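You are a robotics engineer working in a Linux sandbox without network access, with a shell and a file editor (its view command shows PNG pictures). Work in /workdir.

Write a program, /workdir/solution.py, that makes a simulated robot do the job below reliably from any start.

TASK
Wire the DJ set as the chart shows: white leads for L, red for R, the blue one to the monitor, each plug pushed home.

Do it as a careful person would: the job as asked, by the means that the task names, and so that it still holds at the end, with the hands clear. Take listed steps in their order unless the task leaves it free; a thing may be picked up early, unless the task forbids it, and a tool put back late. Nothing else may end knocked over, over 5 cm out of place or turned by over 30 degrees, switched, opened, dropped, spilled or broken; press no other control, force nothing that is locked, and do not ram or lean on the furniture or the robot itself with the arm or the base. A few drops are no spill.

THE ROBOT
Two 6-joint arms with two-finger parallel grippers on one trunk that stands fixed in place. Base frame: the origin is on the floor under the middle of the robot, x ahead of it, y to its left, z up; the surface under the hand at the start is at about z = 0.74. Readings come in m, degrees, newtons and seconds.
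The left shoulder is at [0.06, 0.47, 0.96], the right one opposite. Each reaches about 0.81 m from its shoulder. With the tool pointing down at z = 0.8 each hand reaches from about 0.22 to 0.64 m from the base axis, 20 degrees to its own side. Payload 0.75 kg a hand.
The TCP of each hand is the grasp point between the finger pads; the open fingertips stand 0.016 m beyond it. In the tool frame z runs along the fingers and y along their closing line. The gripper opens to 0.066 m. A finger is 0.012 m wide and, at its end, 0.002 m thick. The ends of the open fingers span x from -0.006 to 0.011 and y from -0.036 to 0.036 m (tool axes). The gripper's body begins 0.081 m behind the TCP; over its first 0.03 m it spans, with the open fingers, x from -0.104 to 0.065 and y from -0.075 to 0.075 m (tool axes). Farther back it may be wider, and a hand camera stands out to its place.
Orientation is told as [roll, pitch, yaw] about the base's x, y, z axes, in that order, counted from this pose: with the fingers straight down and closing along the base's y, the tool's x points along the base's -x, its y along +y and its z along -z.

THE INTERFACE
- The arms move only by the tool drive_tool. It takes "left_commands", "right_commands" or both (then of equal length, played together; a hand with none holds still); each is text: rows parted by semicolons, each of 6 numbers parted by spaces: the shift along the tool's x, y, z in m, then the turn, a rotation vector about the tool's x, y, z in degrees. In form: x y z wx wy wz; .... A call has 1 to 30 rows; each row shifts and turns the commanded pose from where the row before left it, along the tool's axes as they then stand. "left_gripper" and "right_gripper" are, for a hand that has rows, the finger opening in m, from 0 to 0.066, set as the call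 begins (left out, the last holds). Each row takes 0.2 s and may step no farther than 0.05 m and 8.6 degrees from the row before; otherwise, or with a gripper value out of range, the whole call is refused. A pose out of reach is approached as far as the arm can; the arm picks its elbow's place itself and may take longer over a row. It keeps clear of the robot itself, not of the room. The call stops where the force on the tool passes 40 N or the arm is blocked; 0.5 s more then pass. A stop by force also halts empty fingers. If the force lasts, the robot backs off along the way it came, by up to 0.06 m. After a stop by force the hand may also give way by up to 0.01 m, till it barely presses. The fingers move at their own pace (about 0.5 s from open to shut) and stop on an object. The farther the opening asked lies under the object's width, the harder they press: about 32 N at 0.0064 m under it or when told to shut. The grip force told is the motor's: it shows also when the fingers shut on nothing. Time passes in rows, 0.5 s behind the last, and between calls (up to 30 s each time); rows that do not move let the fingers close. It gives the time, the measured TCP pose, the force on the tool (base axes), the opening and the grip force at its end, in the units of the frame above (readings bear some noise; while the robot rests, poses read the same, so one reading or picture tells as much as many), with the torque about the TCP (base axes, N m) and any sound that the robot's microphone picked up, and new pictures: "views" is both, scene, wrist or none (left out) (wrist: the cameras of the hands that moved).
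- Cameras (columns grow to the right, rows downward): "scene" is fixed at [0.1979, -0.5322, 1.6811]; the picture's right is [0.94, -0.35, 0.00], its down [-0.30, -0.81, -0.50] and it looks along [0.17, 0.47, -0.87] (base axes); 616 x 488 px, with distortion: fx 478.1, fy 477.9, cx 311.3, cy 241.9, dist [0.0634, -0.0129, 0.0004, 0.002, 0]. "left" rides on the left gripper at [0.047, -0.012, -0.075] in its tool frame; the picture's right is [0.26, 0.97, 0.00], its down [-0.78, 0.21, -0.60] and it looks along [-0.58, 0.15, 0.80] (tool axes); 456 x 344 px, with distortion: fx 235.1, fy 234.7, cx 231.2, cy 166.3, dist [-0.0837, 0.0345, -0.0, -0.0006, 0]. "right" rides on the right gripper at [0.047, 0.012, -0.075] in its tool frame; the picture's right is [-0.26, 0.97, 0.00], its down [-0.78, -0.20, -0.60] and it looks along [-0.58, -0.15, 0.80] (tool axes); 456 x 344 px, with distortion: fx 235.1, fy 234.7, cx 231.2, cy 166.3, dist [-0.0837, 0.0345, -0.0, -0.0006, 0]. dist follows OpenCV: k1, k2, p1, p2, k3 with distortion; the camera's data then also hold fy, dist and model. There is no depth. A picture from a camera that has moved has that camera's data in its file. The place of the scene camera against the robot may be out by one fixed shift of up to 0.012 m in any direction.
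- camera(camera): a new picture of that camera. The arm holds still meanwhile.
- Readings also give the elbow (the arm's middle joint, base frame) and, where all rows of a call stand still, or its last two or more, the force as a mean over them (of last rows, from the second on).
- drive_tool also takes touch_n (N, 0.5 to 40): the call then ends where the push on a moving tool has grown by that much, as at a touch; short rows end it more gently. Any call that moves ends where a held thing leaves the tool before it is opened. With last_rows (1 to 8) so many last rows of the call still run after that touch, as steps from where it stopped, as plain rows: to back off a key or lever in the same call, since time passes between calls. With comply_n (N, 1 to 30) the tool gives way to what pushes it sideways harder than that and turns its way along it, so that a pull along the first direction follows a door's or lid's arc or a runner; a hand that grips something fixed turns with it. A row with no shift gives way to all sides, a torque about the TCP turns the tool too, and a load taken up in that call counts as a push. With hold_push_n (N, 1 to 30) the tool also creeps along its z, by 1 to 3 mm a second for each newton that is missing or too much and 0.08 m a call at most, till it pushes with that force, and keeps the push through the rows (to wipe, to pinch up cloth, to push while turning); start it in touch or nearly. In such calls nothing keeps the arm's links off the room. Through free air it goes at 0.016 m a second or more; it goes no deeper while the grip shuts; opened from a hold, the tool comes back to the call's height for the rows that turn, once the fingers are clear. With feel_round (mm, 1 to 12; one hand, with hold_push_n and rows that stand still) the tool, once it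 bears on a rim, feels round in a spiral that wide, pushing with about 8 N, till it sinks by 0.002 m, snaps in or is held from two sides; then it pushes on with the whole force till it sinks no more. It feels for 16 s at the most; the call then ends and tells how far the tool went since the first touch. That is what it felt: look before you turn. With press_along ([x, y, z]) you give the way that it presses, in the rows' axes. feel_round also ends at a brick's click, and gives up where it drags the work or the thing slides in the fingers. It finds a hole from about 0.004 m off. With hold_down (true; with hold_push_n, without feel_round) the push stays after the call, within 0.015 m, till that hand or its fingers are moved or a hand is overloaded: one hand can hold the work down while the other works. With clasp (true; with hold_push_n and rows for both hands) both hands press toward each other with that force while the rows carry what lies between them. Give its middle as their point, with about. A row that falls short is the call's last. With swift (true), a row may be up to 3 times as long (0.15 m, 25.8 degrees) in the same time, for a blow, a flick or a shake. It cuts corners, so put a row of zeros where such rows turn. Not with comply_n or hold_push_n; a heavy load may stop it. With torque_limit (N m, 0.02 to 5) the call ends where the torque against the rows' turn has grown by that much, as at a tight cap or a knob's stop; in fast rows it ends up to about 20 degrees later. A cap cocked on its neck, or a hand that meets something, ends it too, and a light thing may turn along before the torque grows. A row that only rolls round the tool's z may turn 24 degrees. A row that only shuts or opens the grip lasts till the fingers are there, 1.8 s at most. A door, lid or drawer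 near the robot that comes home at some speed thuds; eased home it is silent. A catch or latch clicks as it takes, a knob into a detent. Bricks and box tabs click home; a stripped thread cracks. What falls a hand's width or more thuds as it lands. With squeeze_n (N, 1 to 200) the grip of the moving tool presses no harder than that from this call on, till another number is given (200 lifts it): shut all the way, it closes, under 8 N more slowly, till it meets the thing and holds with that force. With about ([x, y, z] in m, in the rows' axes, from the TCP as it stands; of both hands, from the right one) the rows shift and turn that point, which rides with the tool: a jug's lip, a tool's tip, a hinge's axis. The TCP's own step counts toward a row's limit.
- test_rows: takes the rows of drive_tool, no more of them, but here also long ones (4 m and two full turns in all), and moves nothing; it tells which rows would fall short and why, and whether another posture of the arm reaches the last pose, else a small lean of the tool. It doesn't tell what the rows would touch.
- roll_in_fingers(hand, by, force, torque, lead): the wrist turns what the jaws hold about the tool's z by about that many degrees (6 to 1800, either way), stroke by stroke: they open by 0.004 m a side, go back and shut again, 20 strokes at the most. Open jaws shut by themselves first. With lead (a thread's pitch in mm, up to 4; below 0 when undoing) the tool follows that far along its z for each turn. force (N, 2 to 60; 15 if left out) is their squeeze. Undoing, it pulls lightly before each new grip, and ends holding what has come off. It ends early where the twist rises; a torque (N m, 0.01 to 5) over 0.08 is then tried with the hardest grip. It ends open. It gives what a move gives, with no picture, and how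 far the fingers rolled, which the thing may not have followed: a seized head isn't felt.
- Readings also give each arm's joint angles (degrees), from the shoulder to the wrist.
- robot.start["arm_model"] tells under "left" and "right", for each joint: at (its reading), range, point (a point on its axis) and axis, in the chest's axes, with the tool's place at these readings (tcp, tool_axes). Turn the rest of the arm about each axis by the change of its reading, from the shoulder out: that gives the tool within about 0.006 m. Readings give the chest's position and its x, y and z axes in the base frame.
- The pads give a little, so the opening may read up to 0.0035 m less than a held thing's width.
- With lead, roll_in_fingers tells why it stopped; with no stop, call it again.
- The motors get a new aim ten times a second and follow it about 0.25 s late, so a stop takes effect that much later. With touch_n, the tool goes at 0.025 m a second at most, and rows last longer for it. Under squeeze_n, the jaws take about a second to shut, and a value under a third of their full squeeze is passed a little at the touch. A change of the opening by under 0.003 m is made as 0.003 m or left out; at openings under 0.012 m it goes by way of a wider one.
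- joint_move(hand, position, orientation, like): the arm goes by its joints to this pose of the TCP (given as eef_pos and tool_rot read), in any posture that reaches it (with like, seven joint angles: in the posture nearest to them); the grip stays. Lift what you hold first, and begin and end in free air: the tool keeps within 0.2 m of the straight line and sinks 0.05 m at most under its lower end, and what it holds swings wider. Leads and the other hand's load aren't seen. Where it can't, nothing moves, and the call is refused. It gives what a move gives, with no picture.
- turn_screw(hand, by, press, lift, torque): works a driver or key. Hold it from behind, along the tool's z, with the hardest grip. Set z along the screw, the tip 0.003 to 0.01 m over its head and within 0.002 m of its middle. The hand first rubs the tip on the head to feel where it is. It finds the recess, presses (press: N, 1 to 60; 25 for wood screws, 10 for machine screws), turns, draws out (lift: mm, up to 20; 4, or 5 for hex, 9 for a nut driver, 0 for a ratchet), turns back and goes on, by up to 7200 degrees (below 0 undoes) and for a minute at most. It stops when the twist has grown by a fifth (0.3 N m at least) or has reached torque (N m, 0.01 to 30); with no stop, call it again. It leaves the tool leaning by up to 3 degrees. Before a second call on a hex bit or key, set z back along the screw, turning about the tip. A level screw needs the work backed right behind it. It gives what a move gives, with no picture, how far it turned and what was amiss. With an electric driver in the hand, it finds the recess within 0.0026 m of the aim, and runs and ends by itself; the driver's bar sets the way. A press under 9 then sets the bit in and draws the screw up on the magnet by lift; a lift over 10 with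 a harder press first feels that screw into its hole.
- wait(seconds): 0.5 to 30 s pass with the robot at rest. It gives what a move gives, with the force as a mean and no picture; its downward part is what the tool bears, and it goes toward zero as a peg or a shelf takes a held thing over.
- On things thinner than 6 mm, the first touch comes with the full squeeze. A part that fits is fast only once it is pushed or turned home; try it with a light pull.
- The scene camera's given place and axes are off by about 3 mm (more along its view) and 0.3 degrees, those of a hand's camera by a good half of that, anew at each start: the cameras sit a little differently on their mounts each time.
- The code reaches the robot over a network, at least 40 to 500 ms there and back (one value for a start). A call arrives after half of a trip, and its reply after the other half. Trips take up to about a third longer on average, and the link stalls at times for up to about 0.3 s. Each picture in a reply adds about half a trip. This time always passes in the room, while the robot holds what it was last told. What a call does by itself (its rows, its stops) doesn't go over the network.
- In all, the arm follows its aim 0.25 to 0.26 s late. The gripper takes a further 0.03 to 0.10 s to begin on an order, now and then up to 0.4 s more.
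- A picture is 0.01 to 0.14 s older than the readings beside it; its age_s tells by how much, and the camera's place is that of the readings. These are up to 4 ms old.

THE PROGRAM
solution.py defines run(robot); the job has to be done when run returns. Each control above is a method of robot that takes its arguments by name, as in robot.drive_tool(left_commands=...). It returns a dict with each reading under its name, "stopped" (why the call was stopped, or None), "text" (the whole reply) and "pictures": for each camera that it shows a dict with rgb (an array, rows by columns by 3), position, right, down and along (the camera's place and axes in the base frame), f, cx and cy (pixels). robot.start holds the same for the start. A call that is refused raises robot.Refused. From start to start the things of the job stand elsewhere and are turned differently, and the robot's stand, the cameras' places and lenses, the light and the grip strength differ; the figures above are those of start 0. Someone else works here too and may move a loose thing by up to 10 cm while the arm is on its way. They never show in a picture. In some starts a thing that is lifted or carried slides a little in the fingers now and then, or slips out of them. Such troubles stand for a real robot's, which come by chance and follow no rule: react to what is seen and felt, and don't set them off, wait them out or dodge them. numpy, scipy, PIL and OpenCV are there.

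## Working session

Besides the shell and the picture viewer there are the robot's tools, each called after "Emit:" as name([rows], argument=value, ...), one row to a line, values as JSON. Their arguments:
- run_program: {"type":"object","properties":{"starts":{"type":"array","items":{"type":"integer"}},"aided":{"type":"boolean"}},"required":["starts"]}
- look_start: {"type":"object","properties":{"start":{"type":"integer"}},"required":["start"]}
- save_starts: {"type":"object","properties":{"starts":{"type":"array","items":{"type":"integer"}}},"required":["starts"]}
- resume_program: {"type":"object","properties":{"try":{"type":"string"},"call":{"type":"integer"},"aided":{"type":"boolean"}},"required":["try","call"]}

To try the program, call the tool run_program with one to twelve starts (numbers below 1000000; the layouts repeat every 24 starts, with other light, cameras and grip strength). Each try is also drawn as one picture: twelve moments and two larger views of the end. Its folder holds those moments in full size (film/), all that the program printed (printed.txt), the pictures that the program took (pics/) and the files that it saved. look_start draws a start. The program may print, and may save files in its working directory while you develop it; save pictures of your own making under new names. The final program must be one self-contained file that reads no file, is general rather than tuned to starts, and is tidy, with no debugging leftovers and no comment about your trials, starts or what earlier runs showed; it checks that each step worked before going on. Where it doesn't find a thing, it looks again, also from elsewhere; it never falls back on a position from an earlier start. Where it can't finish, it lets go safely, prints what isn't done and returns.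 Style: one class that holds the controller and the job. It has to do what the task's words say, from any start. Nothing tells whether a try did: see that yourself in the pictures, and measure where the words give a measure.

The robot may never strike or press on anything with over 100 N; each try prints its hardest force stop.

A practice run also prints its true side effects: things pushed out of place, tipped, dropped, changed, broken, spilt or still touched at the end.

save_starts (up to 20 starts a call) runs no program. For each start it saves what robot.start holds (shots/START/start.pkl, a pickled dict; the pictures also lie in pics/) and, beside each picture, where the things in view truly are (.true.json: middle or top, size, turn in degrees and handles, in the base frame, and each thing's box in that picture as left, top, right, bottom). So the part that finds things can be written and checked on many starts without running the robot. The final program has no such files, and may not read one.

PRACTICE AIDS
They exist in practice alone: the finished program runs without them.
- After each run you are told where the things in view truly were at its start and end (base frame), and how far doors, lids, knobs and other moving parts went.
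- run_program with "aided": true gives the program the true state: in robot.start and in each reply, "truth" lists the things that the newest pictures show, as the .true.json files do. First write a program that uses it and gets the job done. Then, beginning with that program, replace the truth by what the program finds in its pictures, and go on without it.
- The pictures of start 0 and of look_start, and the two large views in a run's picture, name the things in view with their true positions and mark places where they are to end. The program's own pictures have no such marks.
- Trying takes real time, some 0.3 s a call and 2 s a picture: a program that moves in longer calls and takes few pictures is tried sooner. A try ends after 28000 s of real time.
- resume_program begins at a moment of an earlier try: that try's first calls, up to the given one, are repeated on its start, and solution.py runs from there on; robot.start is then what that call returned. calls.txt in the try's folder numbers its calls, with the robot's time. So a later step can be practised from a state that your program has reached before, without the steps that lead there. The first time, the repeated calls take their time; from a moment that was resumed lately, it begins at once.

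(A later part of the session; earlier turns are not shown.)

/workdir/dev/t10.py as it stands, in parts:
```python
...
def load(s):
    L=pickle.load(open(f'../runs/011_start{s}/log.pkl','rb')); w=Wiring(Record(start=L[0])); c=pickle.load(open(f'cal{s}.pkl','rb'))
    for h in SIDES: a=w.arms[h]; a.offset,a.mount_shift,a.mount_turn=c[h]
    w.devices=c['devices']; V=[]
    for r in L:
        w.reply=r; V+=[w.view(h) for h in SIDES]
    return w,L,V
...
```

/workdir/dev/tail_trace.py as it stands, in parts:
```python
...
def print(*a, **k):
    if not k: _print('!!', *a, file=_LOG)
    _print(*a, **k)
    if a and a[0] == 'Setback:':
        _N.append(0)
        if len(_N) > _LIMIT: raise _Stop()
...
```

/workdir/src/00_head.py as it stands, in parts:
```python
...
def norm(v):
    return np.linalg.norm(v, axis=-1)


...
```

```bash
cd /workdir; cat src/30_calib.py; cat dev/tail_trace.py dev/rec.py dev/dbg.py dev/ed.py dev/a11.py; ls dev runs shots
```

```text
    # ---- Calibration ----

    @staticmethod
    def sighting(view, centre):
        """A point in the camera's axes, which stays valid when the calibration changes."""
        return (centre - view.place) @ view.axes

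    @staticmethod
    def seen_at(view, sighting, height):
        """Where a sighting's ray meets this height."""
        ray = view.axes @ sighting
        return view.place + ray * (height - view.place[2]) / ray[2]

    @staticmethod
    def find_row(rings, near=None):
        """The places of all sockets in the row that suits most of these (colour, centre) rings."""
        along = np.outer([s.along for s in SOCKETS.values()], Y)
        centres = np.array([centre for _, centre in rings])
        alike = np.array([[colour == s.colour for s in SOCKETS.values()] for colour, _ in rings])
        rows = [centres[i] - along[k] + along for i, k in np.argwhere(alike)]
        if near is not None:
            rows = [row for row in rows if abs(row[0, 1] - near[0, 1]) < 0.045] + [near]
        return max(rows, key=lambda row: (
            np.exp(-(norm((centres[:, None] - row) * [0.5, 1, 0]) / 0.02)**2) * alike).max(axis=1).sum())

    def adjust(self, sightings, landmarks):
        """Fit the arms' joint offsets, the cameras' mounts and the landmarks to all sightings.

        The landmarks are the sockets in their row, then plugs on the table.  A sighting is (view,
        landmark's index, point in the camera's axes, relative doubt of its range).
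        """
        views = list({id(s[0]): s[0] for s in sightings}.values())
        which_view = [[id(v) for v in views].index(id(s[0])) for s in sightings]
        which_mark, seen, range_doubt = (np.array([s[k] for s in sightings]) for k in (1, 2, 3))
        devices = np.array([socket.device for socket in SOCKETS.values()])
        stray = np.array([0.04 if DEVICES[name].loose else 0.002 for name in devices])
        in_row = 0.1**2 + (devices[:, None] == devices) * stray**2 + np.diag((0.0002 + 0.1 * stray)**2)
        in_height = 0.002**2 + np.eye(len(devices)) * 0.0003**2
        in_row = np.kron(in_row, np.diag([1, 1, 0])) + np.kron(in_height, np.diag([0, 0, 1]))
        arm_doubt = np.tile(np.repeat([0.04, 0.0015, 0.003], (6, 3, 3)), 2)
        plug_doubt = np.tile([0.1, 0.1, 0.0007], len(landmarks) - len(devices))
        whiten = block_diag(np.diag(1 / arm_doubt), np.linalg.inv(np.linalg.cholesky(in_row)), np.diag(1 / plug_doubt))

        def misses(x):
            for arm, own in zip(self.arms.values(), x[:24].reshape(2, 12)):
                arm.offset, arm.mount_shift, arm.mount_turn = own[:6].copy(), own[6:9].copy(), own[9:].copy()
            for view in views:
                self.place_camera(view)
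            places, axes = np.array([v.place for v in views]), np.array([v.axes for v in views])
            local = np.einsum("ni,nij->nj", x[24:].reshape(-1, 3)[which_mark] - places[which_view], axes[which_view])
            return np.column_stack([(unit(local) - unit(seen)) / 0.002,
                                    (norm(local) / norm(seen) - 1) / range_doubt])

        expected = np.r_[np.zeros(24), np.ravel(landmarks)]
        x = expected.copy()
        x[:24] = np.concatenate([np.r_[a.offset, a.mount_shift, a.mount_turn] for a in self.arms.values()])
        for tolerance in (40, 15, 6, 3, 2, 1.5, 1.5):
            miss, bias = misses(x), whiten @ (x - expected)
            slope = np.zeros(miss.shape + x.shape)
            for k in range(24):
                slope[:, :, k] = (misses(x + 1e-6 * (np.arange(len(x)) == k)) - miss) / 1e-6
            for k in range(3):
                moved = x + 1e-6 * np.r_[np.zeros(24), np.tile(np.eye(3)[k], len(landmarks))]
                slope[np.arange(len(miss)), :, 24 + 3 * which_mark + k] = (misses(moved) - miss) / 1e-6
            slope, miss_size = np.vstack([slope.reshape(-1, len(x)), whiten]), np.repeat(norm(miss), 4)
            trust = 1 / (1 + np.r_[miss_size / tolerance, bias / 3]**2)
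            x -= np.linalg.solve((slope.T * trust) @ slope, (slope.T * trust) @ np.r_[miss.ravel(), bias])
        return x[24:].reshape(-1, 3), np.median(norm(misses(x)[:, :3]))

    def match_rings(self, rings, gate):
        """Name the (view, colour, sighting) rings; their sightings for adjust, and the row."""
        placed = [(colour, self.seen_at(view, sighting, SOCKET_HEIGHT)) for view, colour, sighting in rings]
        row, sightings = self.find_row(placed), []
        for side in SIDES:
            own = [k for k, ring in enumerate(rings) if ring[0].side == side]
            own_row = self.find_row([placed[k] for k in own], row)
            for k in own:
                gaps = [norm((place - placed[k][1]) * [0.5, 1, 0]) + (socket.colour != placed[k][0])
                        for place, socket in zip(own_row, SOCKETS.values())]
                index = int(np.argmin(gaps))
                if gaps[index] < gate + 0.06 * DEVICES[list(SOCKETS.values())[index].device].loose:
                    sightings.append((rings[k][0], index, rings[k][2], 0.03))
        return sightings, list(row)

    def calibrate(self, views):
        """Calibrate both arms on the rings and plugs in these views and note where the row stands."""
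        for heights, gate in (((-0.04, -0.02, 0, 0.02, 0.04), 0.04), ((-0.008, 0.008), 0.02)):
            grid = lattice(np.arange(0.38, 0.7, 0.003), np.arange(-0.3, 0.3, 0.002), np.add(heights, SOCKET_HEIGHT))
            rings = [(view, ring.colour, self.sighting(view, ring.centre))
                     for view in views for ring in self.find_rings(view, grid + Y * view.place[1])]
            if min(sum(ring[0].side == side for ring in rings) for side in SIDES) < 8:
                return False
            self.adjust(*self.match_rings(rings, gate))
        plugs = [(view, plug.colour, self.sighting(view, plug.centre))
                 for view in views for plug in self.find_plugs(view) if plug.share > 0.75]
        for gate in (0.012, 0.005):
            sightings, landmarks = self.match_rings(rings, 0.012)
            colours = [None] * len(landmarks)
            for view, colour, sighting in plugs:
                centre = self.seen_at(view, sighting, TABLE + BODY_RADIUS)
                gaps = [norm(place - centre) + (colour != c) for place, c in zip(landmarks, colours)] + [gate]
                sightings.append((view, int(np.argmin(gaps)), sighting, 1.0))
                if min(gaps) == gate:
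                    landmarks.append(centre)
                    colours.append(colour)
            places, residue = self.adjust(sightings, landmarks)
        for name in DEVICES:
            own = [place for place, socket in zip(places, SOCKETS.values()) if socket.device == name]
            self.devices[name] = Record(centre=np.mean(own, axis=0), heading=0.0, lost=True)
        return residue < 2



# ======== development tracer (not part of the program) ========
import copy, inspect as _inspect, pickle, time, traceback, os
_LOG = open('log.txt', 'w', buffering=1); _REC = open('rec.pkl', 'wb'); _W = [None]; _N = [0]
np.set_printoptions(suppress=True, linewidth=250, precision=1)
def _say(*a): print(*a, file=_LOG)
def _mm(v): return np.round(np.asarray(v, float) * 1000, 1)
def _light(w):
    return copy.deepcopy(dict(arms=w.arms, devices=w.devices, state=w.state, plugs=w.plugs, checks=w.checks))
def _pack(r):
    r = dict(r); r['pictures'] = {k: {**p, 'rgb': cv2.imencode('.png', p['rgb'], [cv2.IMWRITE_PNG_COMPRESSION, 1])[1]} for k, p in r.get('pictures', {}).items()}
    return r
class _Proxy:
    def __init__(s, robot):
        s._r = robot; s.start = robot.start; s.Refused = robot.Refused
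        pickle.dump((0, 'start', None, _pack(robot.start), None), _REC)
    def __getattr__(s, name):
        def call(**kw):
            st = [f.function for f in _inspect.stack(0)[1:] if f.function in vars(Wiring) and f.function not in ('send', 'wire', 'connect', 'attempt', 'step', 'next_plan', 'plug_in', 'press')][::-1]
            r = getattr(s._r, name)(**kw); _N[0] += 1
            hs = [h for h in SIDES if h + '_commands' in kw] or [kw.get('hand', kw.get('camera', 'left'))]
            _say(f"#{_N[0]} t{r.get('clock')} {'>'.join(st)}", *[f"{h[0]}{_mm(r[h+'_eef_pos'])} F{np.round(r[h+'_wrist_force']).astype(int)} o{r[h+'_opening']*1000:.1f}" for h in hs if h + '_eef_pos' in r],
                 'PIC' * bool(r.get('pictures')), 'HEARD ' + str(r['heard']) if r.get('heard') else '', 'STOP ' + r['stopped'][:170] if r.get('stopped') else '',
                 *[l[:200] for l in r['text'].split('\n') if (':' not in l[:45] or 'short' in l and 'stopped' not in l) and 'joints allow' not in l])
            pickle.dump((_N[0], '>'.join(st), kw, _pack(r), _light(_W[0])), _REC); _REC.flush()
            return r
        return call
def _wrap(name, after):
    f = getattr(Wiring, name)
    def g(self, *a, **k):
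        out = f(self, *a, **k)
        try: after(self, out, *a, **k)
        except Exception: _say('trace error', name, traceback.format_exc(limit=1))
        return out
    setattr(Wiring, name, g)
def _moved(w, out, goals, *a, **k):
    for h, poses in goals.items():
        p, R = w.pose(h); e = p - poses[-1][0]; r = turn_of(R @ poses[-1][1].T) / DEG
        if norm(e) > .004 or norm(r) > 1.5 or os.environ.get('ALLERR'): _say('     err', h[0], _mm(e), r, 'sag', w.arms[h].sag / DEG, 'play', w.arms[h].play / DEG)
_wrap('move', _moved)
_wrap('calibrate', lambda w, o, v: _say('  CAL', o, *[w.arms[h].offset / DEG for h in SIDES], *[_mm(w.arms[h].mount_shift) for h in SIDES], _mm(w.devices['mixer'].centre) if w.devices else ''))
_wrap('note', lambda w, o, v, c=COLOURS: _say('  NOTE', ' '.join((f"{p.colour[0]}{p.centre[0]*1000:.0f},{p.centre[1]*1000:.0f},{heading_of(p.axis)/DEG:.0f}" if p.centre is not None else p.colour[0]) + '?' * (not p.seen) + '*' * bool(p.socket) for p in w.loose() if p.colour in c)))
_wrap('choose', lambda w, p: _say('== CHOOSE', *([p.name, p.side, p.plug.colour, _mm(p.plug.centre), 'ease %.2f tilt %.0f roll %.0f' % (p.ease, p.tilt / DEG, p.roll / DEG)] if p else [None])))
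_wrap('free_spot', lambda w, o, *a: _say('  spot', _mm(o[:2]), o[2]))
def _held(w, o, v):
    h = w.arms[v.side].held; _say('  held', o, _mm(h.centre), 'tilt %.1f yaw %.1f' % (np.arctan2(h.axis[2], -h.axis[0]) / DEG, h.axis[1] / DEG), 'tip', _mm(h.centre + h.axis * PIN_TIP), 'share %.2f' % _W[1])
_wrap('measure_held', _held)
_W.append(0); _W.append(0)
def _fp(w, o, *a, **k): _W[1] = o.share
_wrap('fit_plug', _fp)
def _fr(w, o, *a, **k): _W[2] = o.share
_wrap('fit_ring', _fr)
_wrap('refine', lambda w, o, n, v, *a: _say('  ring', n, o, _mm(w.socket(n)[0]), '%.1f' % (heading_of(w.socket(n)[1]) / DEG), 'share %.2f' % _W[2], len(v)))
def _tip(w, o, side, name, *a):
    if w.arms[side].held:
        g, m = w.tip_offset(side, name); _say('  tip gap', _mm(g), 'miss', _mm(m), *(['force', a[1]] if len(a) > 1 else ['->', o]))
for _n in ('line_up', 'enter', 'push', 'push_home'): _wrap(_n, _tip)
_wrap('plug_in', lambda w, o, s, n: _say('== RESULT', n, w.state[n], 'device', _mm(w.devices[SOCKETS[n].device].centre)))
_wrap('locate', lambda w, o, n, v: _say('  locate', n, o, _mm(w.socket(n)[0]), '%.0f' % (heading_of(w.socket(n)[1]) / DEG)))
_wrap('inspect', lambda w, o, n, v: _say('== INSPECT', n, w.state[n], 'gap', None if o is None else _mm(o)))
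_wrap('other_end', lambda w, o, *a: _say('  partner', None if o.centre is None else _mm(o.centre)))
_print = print
def print(*a, **k):
    if not k: _print('!!', *a, file=_LOG)
    _print(*a, **k)
    if a and a[0] == 'Setback:':
        _N.append(0)
        if len(_N) > _LIMIT: raise _Stop()
class _Stop(BaseException): pass
_LIMIT = 5
def run(robot):
    w = _W[0] = Wiring(_Proxy(robot))
    try: w.wire()
    except _Stop: _print('stopped', sum(v in ('home', 'checked') for v in w.state.values()), 'home')
    except Exception:
        _say(traceback.format_exc()); raise
from dbg import *
def recs(run,want=None):
    f=open(f'/workdir/runs/{run}/rec.pkl','rb'); out={}
    while True:
        try: n,st,kw,r,state=pickle.load(f)
        except Exception: break
        if n==0 or want is None or want(n,st,r): out[n]=Record(n=n,st=st,kw=kw,r=r,state=state)
    return out
def unpack(r): return {**r,'pictures':{k:{**p,'rgb':cv2.imdecode(p['rgb'],-1)} for k,p in r.get('pictures',{}).items()}}
def at(R,n):
    import copy
    w=Wiring(Record(start=unpack(R[0].r))); w.reply=unpack(R[n].r); vars(w).update(copy.deepcopy(R[n].state))
    if 'left_eef_pos' not in w.reply: w.reply={**R[max(k for k in R if k<n and 'left_eef_pos' in R[k].r)].r,**w.reply}
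    return w
def rgb(w,h): return w.reply['pictures'][h]['rgb']
from core import *
import pickle,time
np.set_printoptions(suppress=True,linewidth=220,precision=2)
BGR=dict(white=(0,255,255),red=(0,255,0),blue=(255,0,255))
def canvas(view,rgb,k=2,gamma=.7):
    im=cv2.resize(np.ascontiguousarray(rgb[...,::-1]),None,fx=k,fy=k,interpolation=cv2.INTER_CUBIC)
    im=(255*(im/255)**gamma).astype(np.uint8)
    cs,_=cv2.findContours(cv2.resize((view.layers[...,SEEN]>.5).astype(np.uint8),None,fx=k,fy=k),cv2.RETR_LIST,cv2.CHAIN_APPROX_SIMPLE)
    cv2.drawContours(im,cs,-1,(255,128,0),1); return im
def dots(im,view,P,col,k=2,r=0):
    for u in Wiring.project(view,np.atleast_2d(P)): cv2.circle(im,(int(round((u[0]+.5)*k-.5)),int(round((u[1]+.5)*k-.5))),r,col,-1)
def dplug(im,view,p,k=2,r=1): dots(im,view,Wiring.plug_outline(p.centre,p.axis,view.place,p.colour)[0],BGR[p.colour],k,r)
def dring(im,view,g,k=2,r=1):
    a=np.arange(16)*np.pi/8; dots(im,view,g.centre+RING_OUTER*(np.outer(np.cos(a),level(g.heading+np.pi/2))+np.outer(np.sin(a),Z)),BGR[g.colour],k,r)
def sheet(ims,f,cols,flip=True):
    ims=[np.ascontiguousarray(i[::-1,::-1]) if flip else i for i in ims]
    while len(ims)%cols: ims.append(ims[0]*0)
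    cv2.imwrite('/workdir/v/'+f,np.vstack([np.hstack(ims[i:i+cols]) for i in range(0,len(ims),cols)]))
def true_plugs(log):
    T={}
    for r in log:
        th=r.get('truth',[]); ends=[np.array(k) for t in th if t['name'].endswith('lead') for k in t['corners']]
        for t in th:
            if 'plug' in t['name']:
                c=np.array(t['centre']); e=min(ends,key=lambda k:abs(norm(k-c)-.036)) if ends else None
                if e is not None and abs(norm(e-c)-.036)<.003: T[tuple(c)]=Record(colour=t['name'].split()[0],centre=c-.0095*unit(c-e),axis=unit(c-e))
    return list(T.values())
def sview(p): 
    return Record(place=np.array(p['position']),axes=np.column_stack([p[k] for k in('right','down','along')]),dist=p['dist'],focal=np.array([p['f'],p['fy']]),middle=np.array([p['cx'],p['cy']]))
import os
os.chdir('/workdir/src')
def edit(f,*pairs):
    s=open(f).read()
    for a,b in pairs:
        if s.count(a)!=1: print('FAILED',f,s.count(a),repr(a[:90])); continue
        s=s.replace(a,b)
    open(f,'w').write(s)
def cut(f,a,b,new):
    s=open(f).read()
    try: i=s.index(a); j=s.index(b,i) if b else len(s)
    except ValueError: print('FAILED cut',f,a,b); open('/tmp/failed_cut.txt','a').write(new); return
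    open(f,'w').write(s[:i]+new+s[j:])
from rec import *
import sys,re
ims=[]
for arg in sys.argv[1:]:
    run,ns=arg.split(':'); ns=[int(n) for n in ns.split(',')]
    R=recs(run,lambda n,st,r: n in ns)
    for n in ns:
      for h in R[n].r['pictures']:
        w=at(R,n); v=w.view(h)
        im=canvas(v,rgb(w,h),1)
        F=w.find_plugs(v)
        for p in F: dplug(im,v,p,1,0)
        print(run,n,' '.join('%s%.0f,%.0f,%.0f(%.2f %.2f %.2f)'%(p.colour[0],*p.centre[:2]*1000,heading_of(p.axis)/DEG,p.share,p.likeness,p.share+min(p.likeness,1)-.4*norm(p.centre-v.place)) for p in F))
        im=im[::-1,::-1].copy(); cv2.putText(im,f'{run[9:]} #{n}',(5,335),0,.6,(0,255,255)); ims.append(im)
sheet(ims,'a.png',4 if len(ims)>6 else 3 if len(ims)>4 else 2,False)
dev:
F0.pkl
F1.pkl
F12.pkl
F18.pkl
__pycache__
a1.py
a10.py
a11.py
a2.py
a3.py
a4.py
a5.py
a6.py
a7.py
a8.py
a9.py
ba0.py
build.py
cal11.pkl
cal12.pkl
cal16.pkl
cal18.pkl
cal19.pkl
cal2.pkl
cal23.pkl
cal3.pkl
cal6.pkl
cal8.pkl
core.py
core_old.py
dbg.py
ed.py
feat0.py
kin.py
lag.npy
lib.py
mont.py
plot.py
rec.py
src_013
t1.py
t10.py
t11.py
t12.py
t13.py
t2.py
t3.py
t4.py
t5.py
t6.py
t7.py
t8.py
t9.py
tail_survey.py
tail_trace.py
xlib.py
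ylib.py

runs:
003_start12
004_start0
005_start0
005_start1
005_start12
005_start18
006_start0
006_start3
007_start0
008_start0
009_start0
010_start0
011_start11
011_start12
011_start16
011_start18
011_start19
011_start2
011_start23
011_start3
011_start6
011_start8
012_start0
013_start0
013_start1
013_start2
013_start5
014_start0
014_start11
014_start12
014_start2
014_start23
014_start5

shots:
0
1
10
11
12
13
14
15
16
17
18
19
2
20
21
22
23
3
4
5
6
7
8
9
```

View /workdir/start0/pics/000_scene.png

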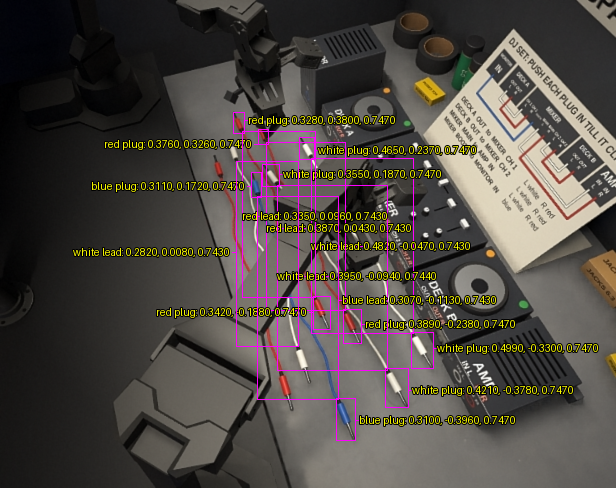

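```bash
cd /workdir; ls runs/014_start0 runs/014_start0/film; for s in 0 5; do echo == $s; grep "^==\|^!!\|partner\|STOP" runs/014_start$s/log.txt | cut -c1-150; done
```

```text
runs/014_start0:
calls.txt
film
film.png
log.txt
pics
printed.txt
rec.pkl
solution.py

runs/014_start0/film:
00_0s.png
01_36s.png
02_78s.png
03_105s.png
04_133s.png
05_170s.png
06_202s.png
07_253s.png
08_315s.png
09_394s.png
10_462s.png
11_554s.png
== 0
== CHOOSE DECK B OUT L right white [ 498.4 -321.4  746.3] ease 0.46 tilt 12 roll 20
  partner [449.7 -28.7 745.8]
== RESULT DECK B OUT L home device [ 523.1 -275.7  783.9]
== CHOOSE CH 2 L right white [449.7 -28.7 745.8] ease 0.91 tilt 24 roll -5
!! Setback: a white plug is not where it was
== CHOOSE CH 2 L right white [455.2  18.9 745. ] ease 0.77 tilt 24 roll -15
== RESULT CH 2 L home device [523.  -30.9 783.6]
== CHOOSE DECK A OUT R left red [377.4 315.  746.4] ease 0.97 tilt 24 roll 0
  partner [383.3 -43.1 745.1]
== RESULT DECK A OUT R home device [525.9 214.3 783. ]
== CHOOSE CH 1 R left red [383.3 -43.1 745.1] ease 0.97 tilt 24 roll 0
== RESULT CH 1 R home device [524.1 -31.  783.4]
== CHOOSE DECK B OUT R right red [ 340.9 -178.4  746.4] ease 0.95 tilt 18 roll 0
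  partner [312.3 -18.1 745.1]
== RESULT DECK B OUT R home device [ 524.  -276.4  784.2]
== CHOOSE CH 2 R right red [312.3 -18.1 745.1] ease 0.97 tilt 24 roll 0
!! Setback: a red plug is not where it was
== CHOOSE CH 2 R right red [319.6  75.2 745.9] ease 0.97 tilt 24 roll 0
== RESULT CH 2 R home device [523.5 -30.6 783.7]
== CHOOSE DECK A OUT L left white [289.9 282.9 746. ] ease 0.97 tilt 24 roll 0
!! Setback: a white plug is not where it was
== CHOOSE DECK A OUT L left white [324.6 133.5 746. ] ease 0.51 tilt 18 roll -20
!! Setback: the other end of a white lead was not made out
== CHOOSE DECK A OUT L left white [379.  223.5 745.9] ease 0.97 tilt 24 roll 0
!! Setback: the other end of a white lead was not made out
== 5
== CHOOSE DECK B OUT L right white [ 460.1 -237.   746.1] ease 0.84 tilt 24 roll 10
!! Setback: a white plug is not where it was
== CHOOSE DECK A OUT L left white [465.9 308.7 746.4] ease 0.81 tilt 18 roll -10
!! Setback: a white plug is not where it was
== CHOOSE DECK A OUT R left red [455.9 406.1 746.4] ease 0.77 tilt 24 roll -15
  partner [357.1  64.5 745. ]
== RESULT DECK A OUT R home device [510.4 317.7 782.7]
== CHOOSE CH 1 R left red [357.1  64.5 745. ] ease 0.97 tilt 24 roll 0
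!! Setback: a red plug is not where it was
== CHOOSE CH 1 R left red [ 373.9 -108.7  746.5] ease 0.69 tilt 36 roll 0
== RESULT CH 1 R home device [521.5  69.7 784.1]
== CHOOSE DECK B OUT R right red [ 414.2 -171.1  746.5] ease 0.97 tilt 24 roll 0
  partner [415.5  77.3 745. ]
== RESULT DECK B OUT R home device [ 523.2 -173.7  782. ]
== CHOOSE CH 2 R right red [415.5  77.3 745. ] ease 0.67 tilt 30 roll -15
!! Setback: a red plug is not where it was
== CHOOSE CH 2 R left red [417.9 107.5 744.2] ease 0.44 tilt 18 roll -5
== RESULT CH 2 R home device [522.2  69.1 783.2]
== CHOOSE DECK A OUT L left white [382.9 466.9 746.3] ease 0.91 tilt 18 roll 0
  partner [377.8  63.8 745.7]
== RESULT DECK A OUT L home device [522.7 316.9 783.4]
== CHOOSE CH 1 L left white [377.8  63.8 745.7] ease 0.97 tilt 24 roll 0
!! Setback: a white plug is not where it was
```

```bash
cd /workdir; cat > dev/pairs.py <<'E'
import json,glob,numpy as np,pickle
for s in range(24):
    T={}
    for f in glob.glob(f'/workdir/shots/{s}/**/*.true.json',recursive=True):
        d=json.load(open(f)); d=d if isinstance(d,list) else d.get('things',d)
        for t in d:
            if 'lead' in t['name']: T[tuple(t['centre'])]=t
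    L=sorted(T.values(),key=lambda t:-t['centre'][0])
    print(s,len(L),' | '.join('%s %.0f,%.0f..%.0f,%.0f %.0f'%(t['name'][0],*np.array(t['corners'][0][:2])*1000,*np.array(t['corners'][-1][:2])*1000,1000*np.linalg.norm(np.subtract(t['corners'][0],t['corners'][-1]))) for t in L))
E
python3 dev/pairs.py
```

```text
0 6 w 467,201..467,201 0 | w 362,152..362,152 0 | r 377,290..377,290 0 | r 329,344..329,344 0 | b 308,136..308,136 0 | w 273,-240..289,256 496
1 6 w 545,332..545,332 0 | r 482,-112..509,383 496 | r 340,-94..447,381 487 | w 415,252..415,252 0 | b 367,219..367,219 0 | w 262,467..262,467 0
2 6 r 442,245..442,245 0 | w 434,-403..486,83 489 | r 349,-146..410,342 492 | w 368,183..368,183 0 | b 318,-318..380,168 490 | w 262,-194..311,300 496
3 6 r 496,343..496,343 0 | w 470,185..470,185 0 | w 400,218..400,218 0 | w 354,-165..386,329 495 | r 345,-57..379,435 493 | b 298,399..298,399 0
4 6 w 470,224..470,224 0 | r 421,341..421,341 0 | w 404,108..404,108 0 | r 353,-122..368,374 496 | b 299,131..299,131 0 | w 274,246..274,246 0
5 6 w 465,284..465,284 0 | r 409,346..409,346 0 | r 338,-89..460,380 485 | w 361,235..361,235 0 | b 318,396..318,396 0 | w 237,-89..276,398 489
6 6 w 481,396..481,396 0 | w 470,203..470,203 0 | r 419,451..419,451 0 | r 348,399..348,399 0 | b 304,248..304,248 0 | w 267,369..267,369 0
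7 6 w 473,338..473,338 0 | r 410,404..410,404 0 | w 382,212..382,212 0 | r 323,-110..376,383 496 | b 305,274..305,274 0 | w 266,-116..321,377 496
8 6 r 450,261..450,261 0 | w 460,138..460,138 0 | w 391,154..391,154 0 | r 346,264..346,264 0 | b 282,142..282,142 0 | w 271,-228..302,267 496
9 6 w 486,138..486,138 0 | r 432,295..432,295 0 | w 334,113..334,113 0 | r 331,281..331,281 0 | b 301,58..301,58 0 | w 246,-164..260,328 492
10 6 w 492,241..492,241 0 | r 479,366..479,366 0 | w 427,-29..464,465 495 | r 345,-124..360,372 496 | b 300,-202..311,294 496 | w 260,453..260,453 0
11 6 w 438,226..438,226 0 | r 412,-313..489,174 493 | w 329,123..329,123 0 | r 381,297..381,297 0 | b 309,-249..322,244 493 | w 272,-152..296,343 496
12 6 w 409,226..409,226 0 | w 396,119..396,119 0 | r 364,311..364,311 0 | r 299,-176..307,320 496 | b 215,-304..243,189 494 | w 211,325..211,325 0
13 6 w 464,181..464,181 0 | r 426,282..426,282 0 | w 387,196..387,196 0 | r 350,183..350,183 0 | b 312,201..312,201 0 | w 249,295..249,295 0
14 6 w 539,312..539,312 0 | r 491,420..491,420 0 | w 442,345..442,345 0 | r 399,313..399,313 0 | b 346,328..346,328 0 | w 315,-33..385,455 493
15 6 r 442,291..442,291 0 | w 452,153..452,153 0 | w 389,158..389,158 0 | r 353,284..353,284 0 | b 310,84..310,84 0 | w 216,-101..293,377 484
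16 6 w 484,155..484,155 0 | r 407,312..407,312 0 | w 376,152..376,152 0 | r 257,-181..346,290 479 | b 310,189..310,189 0 | w 285,291..285,291 0
17 6 w 474,237..474,237 0 | r 414,241..414,241 0 | w 382,188..382,188 0 | r 349,-210..357,286 496 | b 313,207..313,207 0 | w 263,244..263,244 0
18 6 w 525,385..525,385 0 | w 390,273..390,273 0 | r 467,-113..483,382 495 | r 442,437..442,437 0 | b 362,254..362,254 0 | w 318,346..318,346 0
19 6 w 462,310..462,310 0 | r 394,411..394,411 0 | w 342,144..342,144 0 | r 347,346..347,346 0 | b 312,350..312,350 0 | w 261,375..261,375 0
20 6 w 435,-265..478,212 479 | r 404,-76..452,413 491 | w 387,238..387,238 0 | r 307,-73..344,417 491 | b 307,257..307,257 0 | w 267,-94..292,401 496
21 6 w 459,122..459,122 0 | r 423,279..423,279 0 | w 386,182..386,182 0 | r 342,190..342,190 0 | b 312,94..312,94 0 | w 273,-191..362,297 496
22 6 w 478,65..478,65 0 | r 417,-275..442,220 496 | w 373,140..373,140 0 | r 352,287..352,287 0 | b 306,186..306,186 0 | w 266,286..266,286 0
23 6 w 424,-197..538,287 497 | w 479,347..483,351 6 | r 435,513..435,513 0 | r 393,395..393,395 0 | b 356,316..356,316 0 | w 328,434..328,434 0
```

```bash
cd /workdir; sed -n 335,440p runs/014_start2/log.txt | grep -v "err\|travel>move\|NOTE" | cut -c1-140 | sed 's/>move//; s/>push//' | head -90
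```

```text
#173 t366.4 check>release>grip l[489.7  53.9 799.7] F[ 3 -3  0] o25.6   
#174 t368.2 check>release l[476.   54.9 847.5] F[ 6 -7 -3] o25.6   
  ring CH 1 R False [536.3  64.3 783.9] 1.0 share 0.03 1
== INSPECT CH 1 R in gap None
  ring CH 1 R False [536.3  64.3 783.9] 1.0 share 0.14 1
== INSPECT CH 1 R in gap None
  ring CH 1 R True [525.1  63.8 783.4] 1.0 share 0.78 1
== INSPECT CH 1 R in gap -17.8
#178 t373.8 check l[467.   54.3 828. ] F[0 0 1] o23.7   
#179 t375.9 check>feel l[468.2  53.6 799.2] F[ 1 -1  2] o23.7   
#180 t377.3 check>grip l[467.7  54.1 798.3] F[-3  1  7] o7.3   
#181 t378.5 check l[468.1  53.3 798.5] F[-12  12   2] o7.3   
  tip gap -18.7 miss [-0.   0.2 -1.3] force 0
#182 t379.8 check l[468.3  53.4 798.5] F[-11   4   6] o7.3   
  tip gap -18.9 miss [-0.   0.5 -1.4] force 4
#183 t381.0 check l[468.5  53.6 798.4] F[-22  11   6] o7.3   
  tip gap -19.0 miss [-0.   0.6 -1.8] force 8
#184 t382.2 check l[468.6  54.  798.2] F[-19   3   9] o7.3   
  tip gap -19.1 miss [-0.   1.3 -2. ] force 12
#185 t383.5 check l[468.7  54.2 798.2] F[-29   8   7] o7.3   
  tip gap -19.1 miss [-0.   1.6 -2.3] force 16
#186 t384.7 check l[468.7  54.4 798.2] F[-33   8   3] o7.3   
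  tip gap -19.1 miss [-0.   2.1 -2.3] force 20
#187 t385.9 check l[468.9  54.4 798.2] F[-33   7   5] o7.3   
  tip gap -19.3 miss [-0.   2.1 -2.3] force 24
#188 t387.2 check l[469.1  54.5 798.2] F[-33   4   6] o7.3   
  tip gap -19.5 miss [-0.   2.2 -2.3] force 28
#189 t388.2 check>ease_off l[468.4  53.6 798.5] F[-2  1 -2] o7.3   
#190 t389.6 check>release>grip l[468.7  53.1 798.6] F[ 3 -3  0] o26.5   
#191 t391.5 check>release l[455.6  53.3 846.3] F[ 6 -6 -3] o26.5   
  ring CH 1 R True [522.6  63.9 783.4] 1.0 share 1.00 1
== INSPECT CH 1 R in gap -19.1
#193 t393.7 check l[465.   53.8 829.2] F[1 0 2] o24.4   
#194 t396.0 check>feel l[466.6  53.5 799.6] F[ 0 -1  3] o24.4   
#195 t397.4 check>grip l[466.6  53.7 799. ] F[ 1 -2  6] o7.1   
#196 t398.6 check l[467.1  53.6 799.1] F[-12  12   3] o7.1   
  tip gap -20.3 miss [-0.   0.5 -0.6] force 0
#197 t399.9 check l[467.2  53.6 798.9] F[-12   6   6] o7.1   
  tip gap -20.4 miss [-0.   0.7 -0.8] force 4
#198 t401.1 check l[467.4  53.8 798.9] F[-22  12   4] o7.1   
  tip gap -20.5 miss [-0.   0.9 -1.2] force 8
#199 t402.4 check l[467.6  53.9 798.9] F[-24   6   6] o7.1   
  tip gap -20.7 miss [-0.   1.2 -1.2] force 12
#200 t403.6 check l[467.7  54.1 798.9] F[-31  12   4] o7.1   
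  tip gap -20.7 miss [-0.   1.4 -1.7] force 16
#201 t404.8 check l[467.9  54.1 799.1] F[-31   4   7] o7.1   
  tip gap -20.9 miss [-0.   1.7 -1.5] force 20
#202 t406.0 check l[468.   54.2 799.1] F[-37  10   3] o7.1   
  tip gap -20.9 miss [-0.   1.6 -1.5] force 24
#203 t407.3 check l[468.2  54.4 799.1] F[-36   9   3] o7.1   
  tip gap -21.2 miss [-0.   1.8 -1.5] force 28
#204 t408.3 check>ease_off l[467.9  53.4 799.1] F[ 1 -2  3] o7.1   
#205 t409.7 check>release>grip l[467.9  53.5 799.4] F[-1  0 -1] o26.2   
#206 t411.6 check>release l[454.5  53.8 847.9] F[ 5 -6 -1] o26.2   
  ring CH 1 R True [522.7  63.9 783.4] 1.0 share 1.00 1
== INSPECT CH 1 R in gap -19.0
#208 t413.9 check l[467.1  50.9 832.8] F[-6  7  1] o24.1   
#209 t416.1 check>feel l[465.3  55.1 798.9] F[ 1 -1  3] o24.1   
#210 t417.6 check>grip l[465.1  55.2 798. ] F[-3  4  3] o6.7   
#211 t418.8 check l[465.7  54.  797.7] F[-10   9   2] o6.5   
  tip gap -18.8 miss [-0.   1.1 -1.8] force 0
#212 t420.0 check l[465.9  54.2 797.7] F[-11   5   4] o6.5   
  tip gap -19.0 miss [-0.  1. -2.] force 4
#213 t421.3 check l[466.1  54.3 797.7] F[-19   8   4] o6.5   
  tip gap -19.1 miss [-0.   1.  -2.3] force 8
#214 t422.5 check l[466.1  54.5 797.7] F[-23   7   2] o6.5   
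  tip gap -19.1 miss [-0.   1.3 -2.3] force 12
#215 t423.7 check l[466.1  54.5 797.7] F[-26   5   2] o6.5   
  tip gap -19.0 miss [-0.   1.6 -2.7] force 16
#216 t424.9 check l[466.3  54.5 797.7] F[-28   3   3] o6.5   
  tip gap -19.2 miss [-0.   1.9 -2.8] force 20
#217 t426.2 check l[466.5  54.6 797.7] F[-28   0   7] o6.5   
  tip gap -19.4 miss [-0.   1.9 -2.7] force 24
#218 t427.4 check l[472.3  55.7 800.2] F[-29   4  -1] o6.7   
  tip gap -25.3 miss [-0.1  3.   0.5] force 28
#219 t428.6 check l[476.8  55.5 800.1] F[-30   5   1] o6.7  HEARD snap 
  tip gap -29.8 miss [-0.   2.6  0.6] force 28
#220 t429.7 check>ease_off l[476.2  54.7 799.9] F[ 2 -3 -2] o6.7   
#221 t431.1 check>release>grip l[477.1  55.1 800.2] F[ 1 -2 -1] o25.8   
#222 t432.9 check>release l[463.8  57.1 848.8] F[ 6 -7 -2] o25.8   
  locate CH 1 L False [521.9 108.9 783.4] 1
  locate BOOTH False [523.5  18.9 783.4] 1
  locate MAIN L False [524.3 -26.1 783.4] 1
  locate MAIN R False [525.  -71.1 783.4] 1
  locate CH 2 L False [ 525.8 -116.1  783.4] 1
  locate CH 1 L False [521.9 108.9 783.4] 1
  ring BOOTH True [522.1  18.8 783.5] 0.0 share 1.00 1
  locate BOOTH True [522.1  18.8 783.5] 0
#225 t441.7 survey>tour l[236.4 415.1 999.9] F[ 0  1 -2] o65.7 r[ 233.1 -101.4  998.5] F[-3 -6 -2] o65.9 PIC  
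#226 t443.7 survey>tour l[ 232.8  251.3 1001.7] F[-3  3 -2] o65.7 r[ 234.4 -261.4  999.9] F[5 3 0] o65.9 PIC  
```

```bash
cd /workdir/dev; cat > m1.py <<'E'
import cv2,numpy as np,glob
ims=[cv2.resize(cv2.imread(glob.glob(f'/workdir/shots/{s}/**/*scene.png',recursive=True)[0]),(462,366),interpolation=cv2.INTER_AREA) for s in (1,2,5,7,9,10,11,14,18,20,21,23)]
ims=[(255*(i/255)**.7).astype(np.uint8) for i in ims]
cv2.imwrite('/workdir/v/m.png',np.vstack([np.hstack(ims[i:i+4]) for i in range(0,12,4)]))
E
python3 m1.py
```

```text
(no output)
```

View /workdir/v/m.png

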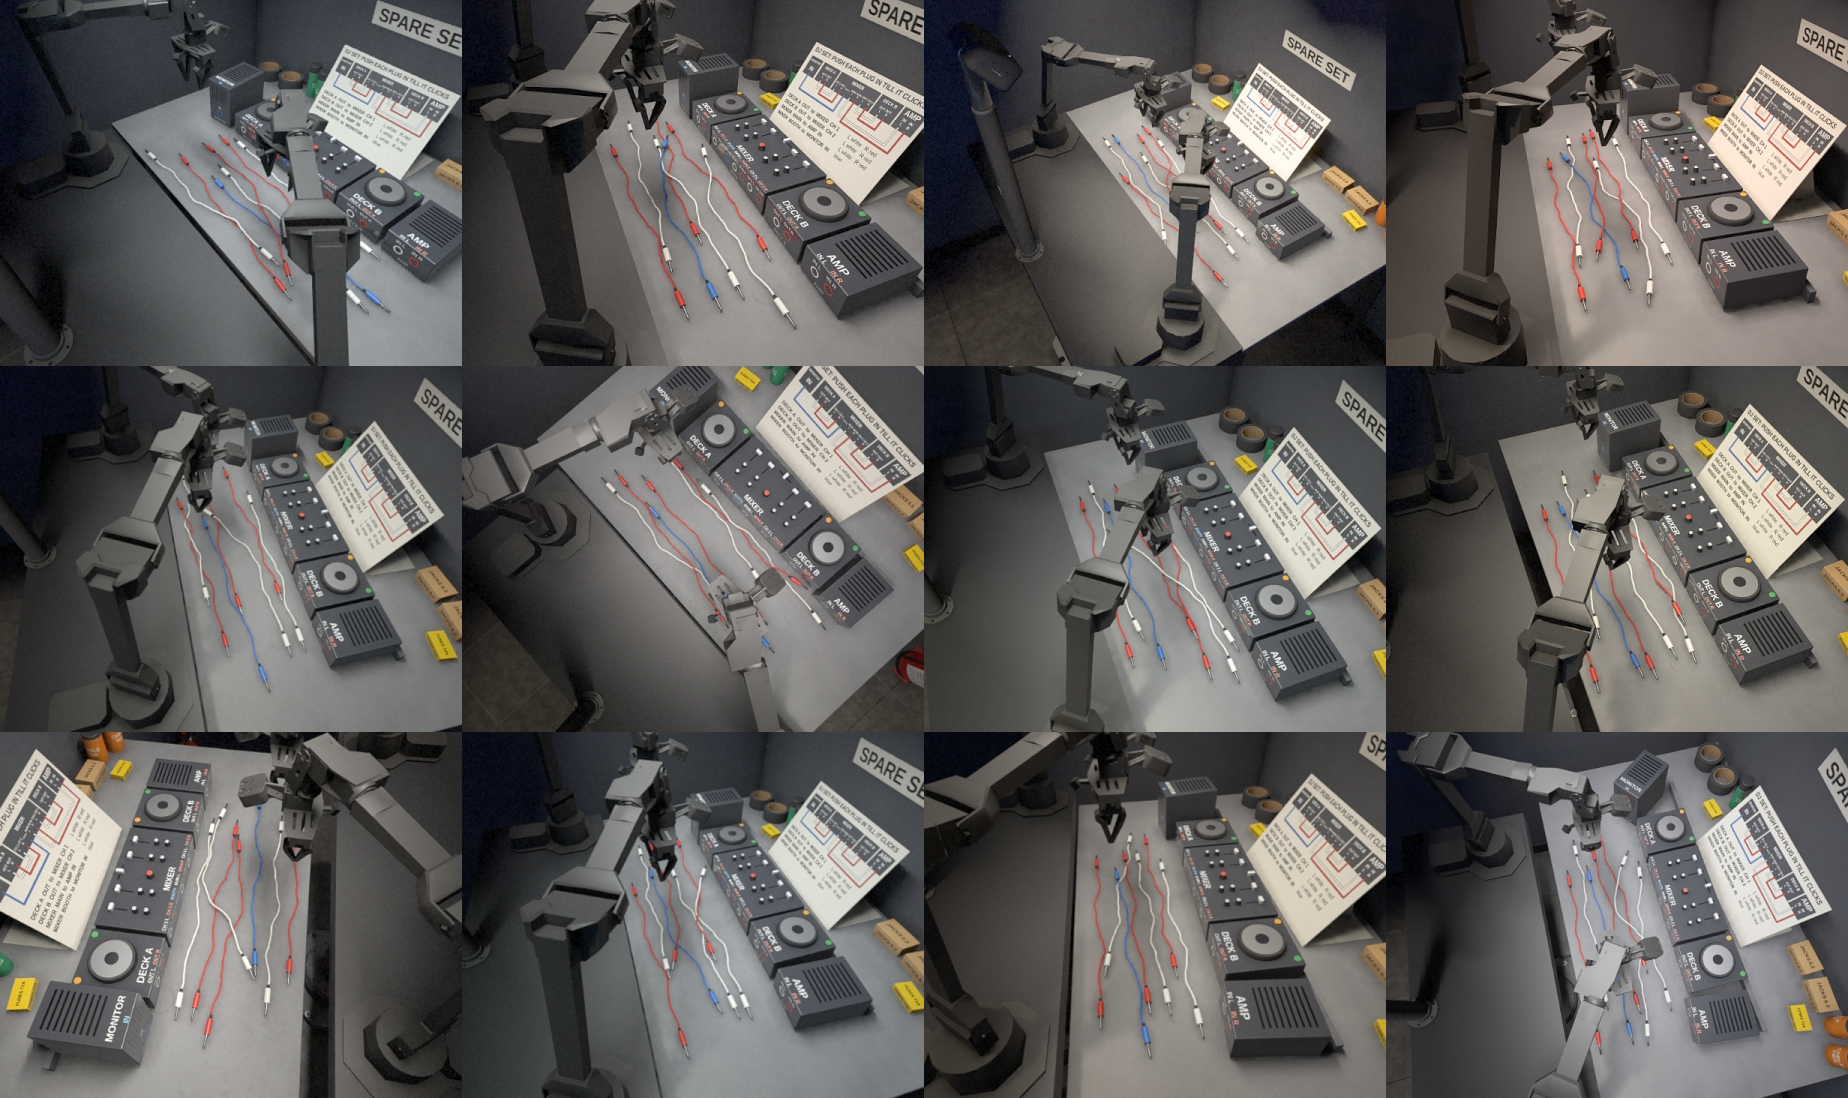

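```bash
cd /workdir; cat > dev/ins.py <<'E'
import sys,re,glob
for run in sys.argv[1:]:
  for d in sorted(glob.glob(f'/workdir/runs/{run}*')):
    print('--',d.split('/')[-1]); seq=[]; side=''
    for l in open(d+'/log.txt'):
        m=re.match(r'#\d+ t\S+ (\S+) (\w)\[',l)
        if m: st,side=m.groups(); snap='snap' in l
        m=re.match(r'  tip gap (\S+) miss \[\s*(\S+)\s+(\S+)\s+(\S+)\s*\] force (\d+)',l)
        if m and 'check' not in st: seq.append('%s:%.0f%s'%(m[5],float(m[1]),'!'*snap)); miss=m[3],m[4]
        if l.startswith('== RESULT'): print('  ',side,l[10:].split(' device')[0].ljust(18),' '.join(seq),'miss',*miss); seq=[]
E
python3 dev/ins.py 014
```

```text
-- 014_start0
   r DECK B OUT L home  0:-1 4:-1 0:-2 4:-6 4:-10 0:-11 4:-13 4:-14 4:-16 4:-17 8:-18 12:-19 16:-20 20:-25 20:-30! miss -0.8 -0.
   r CH 2 L home        0:-7 0:-9 0:-10 4:-12 4:-12 8:-16 8:-18 8:-18 12:-20 16:-23 16:-27 16:-30! miss 0.4 -0.2
   l DECK A OUT R home  0:-1 4:-1 0:-5 0:-9 0:-10 0:-10 4:-14 4:-16 4:-17 8:-18 12:-21 12:-23 12:-24 12:-27 12:-29! miss -0.2 -0.2
   l CH 1 R home        0:-6 0:-10 0:-12 0:-13 4:-16 4:-19 4:-20 8:-21 12:-24 12:-29 12:-32! miss 0.1 -1.5
   r DECK B OUT R home  0:-6 0:-10 0:-12 0:-14 0:-17 0:-18 0:-19 4:-20 8:-22 12:-25 12:-29 12:-31! miss -0. -0.9
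   r CH 2 R home        0:-6 0:-8 0:-9 0:-10 4:-11 8:-11 12:-11 16:-18 16:-23 16:-29! miss -0.4 1.
-- 014_start11
   l DECK A OUT R home  0:-4 0:-7 0:-9 0:-10 4:-13 4:-16 4:-18 8:-19 12:-22 12:-26 12:-30! miss 0.1 -0.2
   r CH 1 R home        0:-4 0:-8 0:-10 0:-10 4:-12 4:-13 8:-17 8:-20 8:-20 12:-22 16:-26 16:-31! miss -1.2 -0.8
   r DECK B OUT L home  0:0 4:0 0:-2 4:-6 4:-11 0:-14 0:-17 0:-18 4:-19 8:-20 12:-24 12:-30! miss -0.7 -0.8
   r CH 2 L home        0:6 4:6 0:-8 0:-10 0:-11 4:-12 8:-18 8:-20 8:-20 12:-20 16:-21 20:-27 20:-32! miss -1.4 0.2
   r DECK B OUT R home  0:-5 0:-9 0:-11 0:-12 4:-14 4:-15 8:-18 8:-20 12:-22 12:-22 16:-22 20:-26 20:-29 20:-33! miss -1.8 -1.3
   r CH 2 R home        0:-7 0:-11 0:-13 0:-14 4:-18 4:-20 4:-20 8:-21 12:-25 12:-29 12:-32! miss -0.6 -1.1
-- 014_start12
   l DECK A OUT L home  0:1 4:-2 4:-6 4:-9 0:-10 4:-10 8:-10 12:-17 12:-21 12:-25 12:-29 12:-31! miss 2. 0.4
   l CH 1 L home        0:-6 0:-10 0:-12 0:-14 0:-15 4:-17 4:-17 8:-20 8:-21 12:-24 12:-25 16:-26 20:-28 20:-31 20:-34 20:-35! miss 2.4 -5.7
   r DECK B OUT R home  0:-4 0:-6 0:-9 0:-11 0:-11 4:-13 4:-16 4:-18 4:-19 8:-20 12:-22 12:-22 16:-24 16:-26 16:-29 16:-31! miss 0.2 -1.4
-- 014_start2
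   r DECK B OUT R home  0:-4 0:-8 0:-10 0:-11 4:-14 4:-16 4:-18 8:-19 12:-20 12:-20 16:-26 16:-30! miss -0.8 0.7
   r CH 2 R home        0:-6 0:-10 0:-12 0:-12 4:-15 4:-17 4:-19 4:-20 8:-21 12:-24 12:-27 12:-30! miss 0.7 -1.1
   l DECK A OUT R home  0:-1 4:-2 0:1 4:-4 4:-9 4:-11 0:-11 4:-13 8:-16 8:-18 12:-20 12:-23 12:-26 12:-29! miss 0.2 0.6
   r CH 1 R in          0:-8 0:-8 4:-10 0:-11 4:-11 8:-11 12:-11 16:-12 20:-12 24:-40 miss -18. 6.
   l CH 1 L home        0:-5 0:-7 0:-8 4:-8 0:1 4:1 0:-4 0:-4 4:-4 0:3 4:3 0:-5 0:-6 4:-8 4:-11 0:-12 4:-13 8:-14 12:-17 12:-21 12:-25! miss -1.7 2.1
   l DECK A OUT L home  0:-7 0:-10 0:-11 4:-13 4:-15 4:-18 4:-18 8:-19 12:-20 16:-21 20:-27 20:-31! miss 2.6 0.4
-- 014_start23
   r DECK B OUT R home  0:-1 4:-6 4:-10 0:-12 4:-12 8:-15 8:-15 12:-20 12:-21 16:-21 20:-31! miss -4.2 0.4
-- 014_start5
   l DECK A OUT R home  0:1 4:-3 4:-8 4:-12 0:-12 4:-13 8:-17 8:-18 12:-20 12:-23 12:-26 12:-30 12:-33! miss -0.8 0.3
   l CH 1 R home        0:1 4:0 0:-6 0:-9 0:-10 0:-11 4:-14 4:-17 4:-18 8:-20 8:-22 8:-25 8:-27 8:-29! miss 0.1 -0.
   r DECK B OUT R home  0:-6 0:-9 0:-11 0:-12 4:-16 4:-18 4:-19 8:-22 8:-22 12:-26 12:-30 12:-31! miss -1.1 -1.4
   l CH 2 R home        0:-0 4:-6 4:-10 0:-11 4:-11 8:-18 8:-19 12:-20 16:-26 16:-31! miss 0.1 0.1
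   l DECK A OUT L home  0:1 4:-2 4:-7 4:-10 0:-10 4:-11 8:-13 8:-14 12:-18 12:-25 12:-29 12:-33 12:-36 12:-29! miss 1.9 1.3
```

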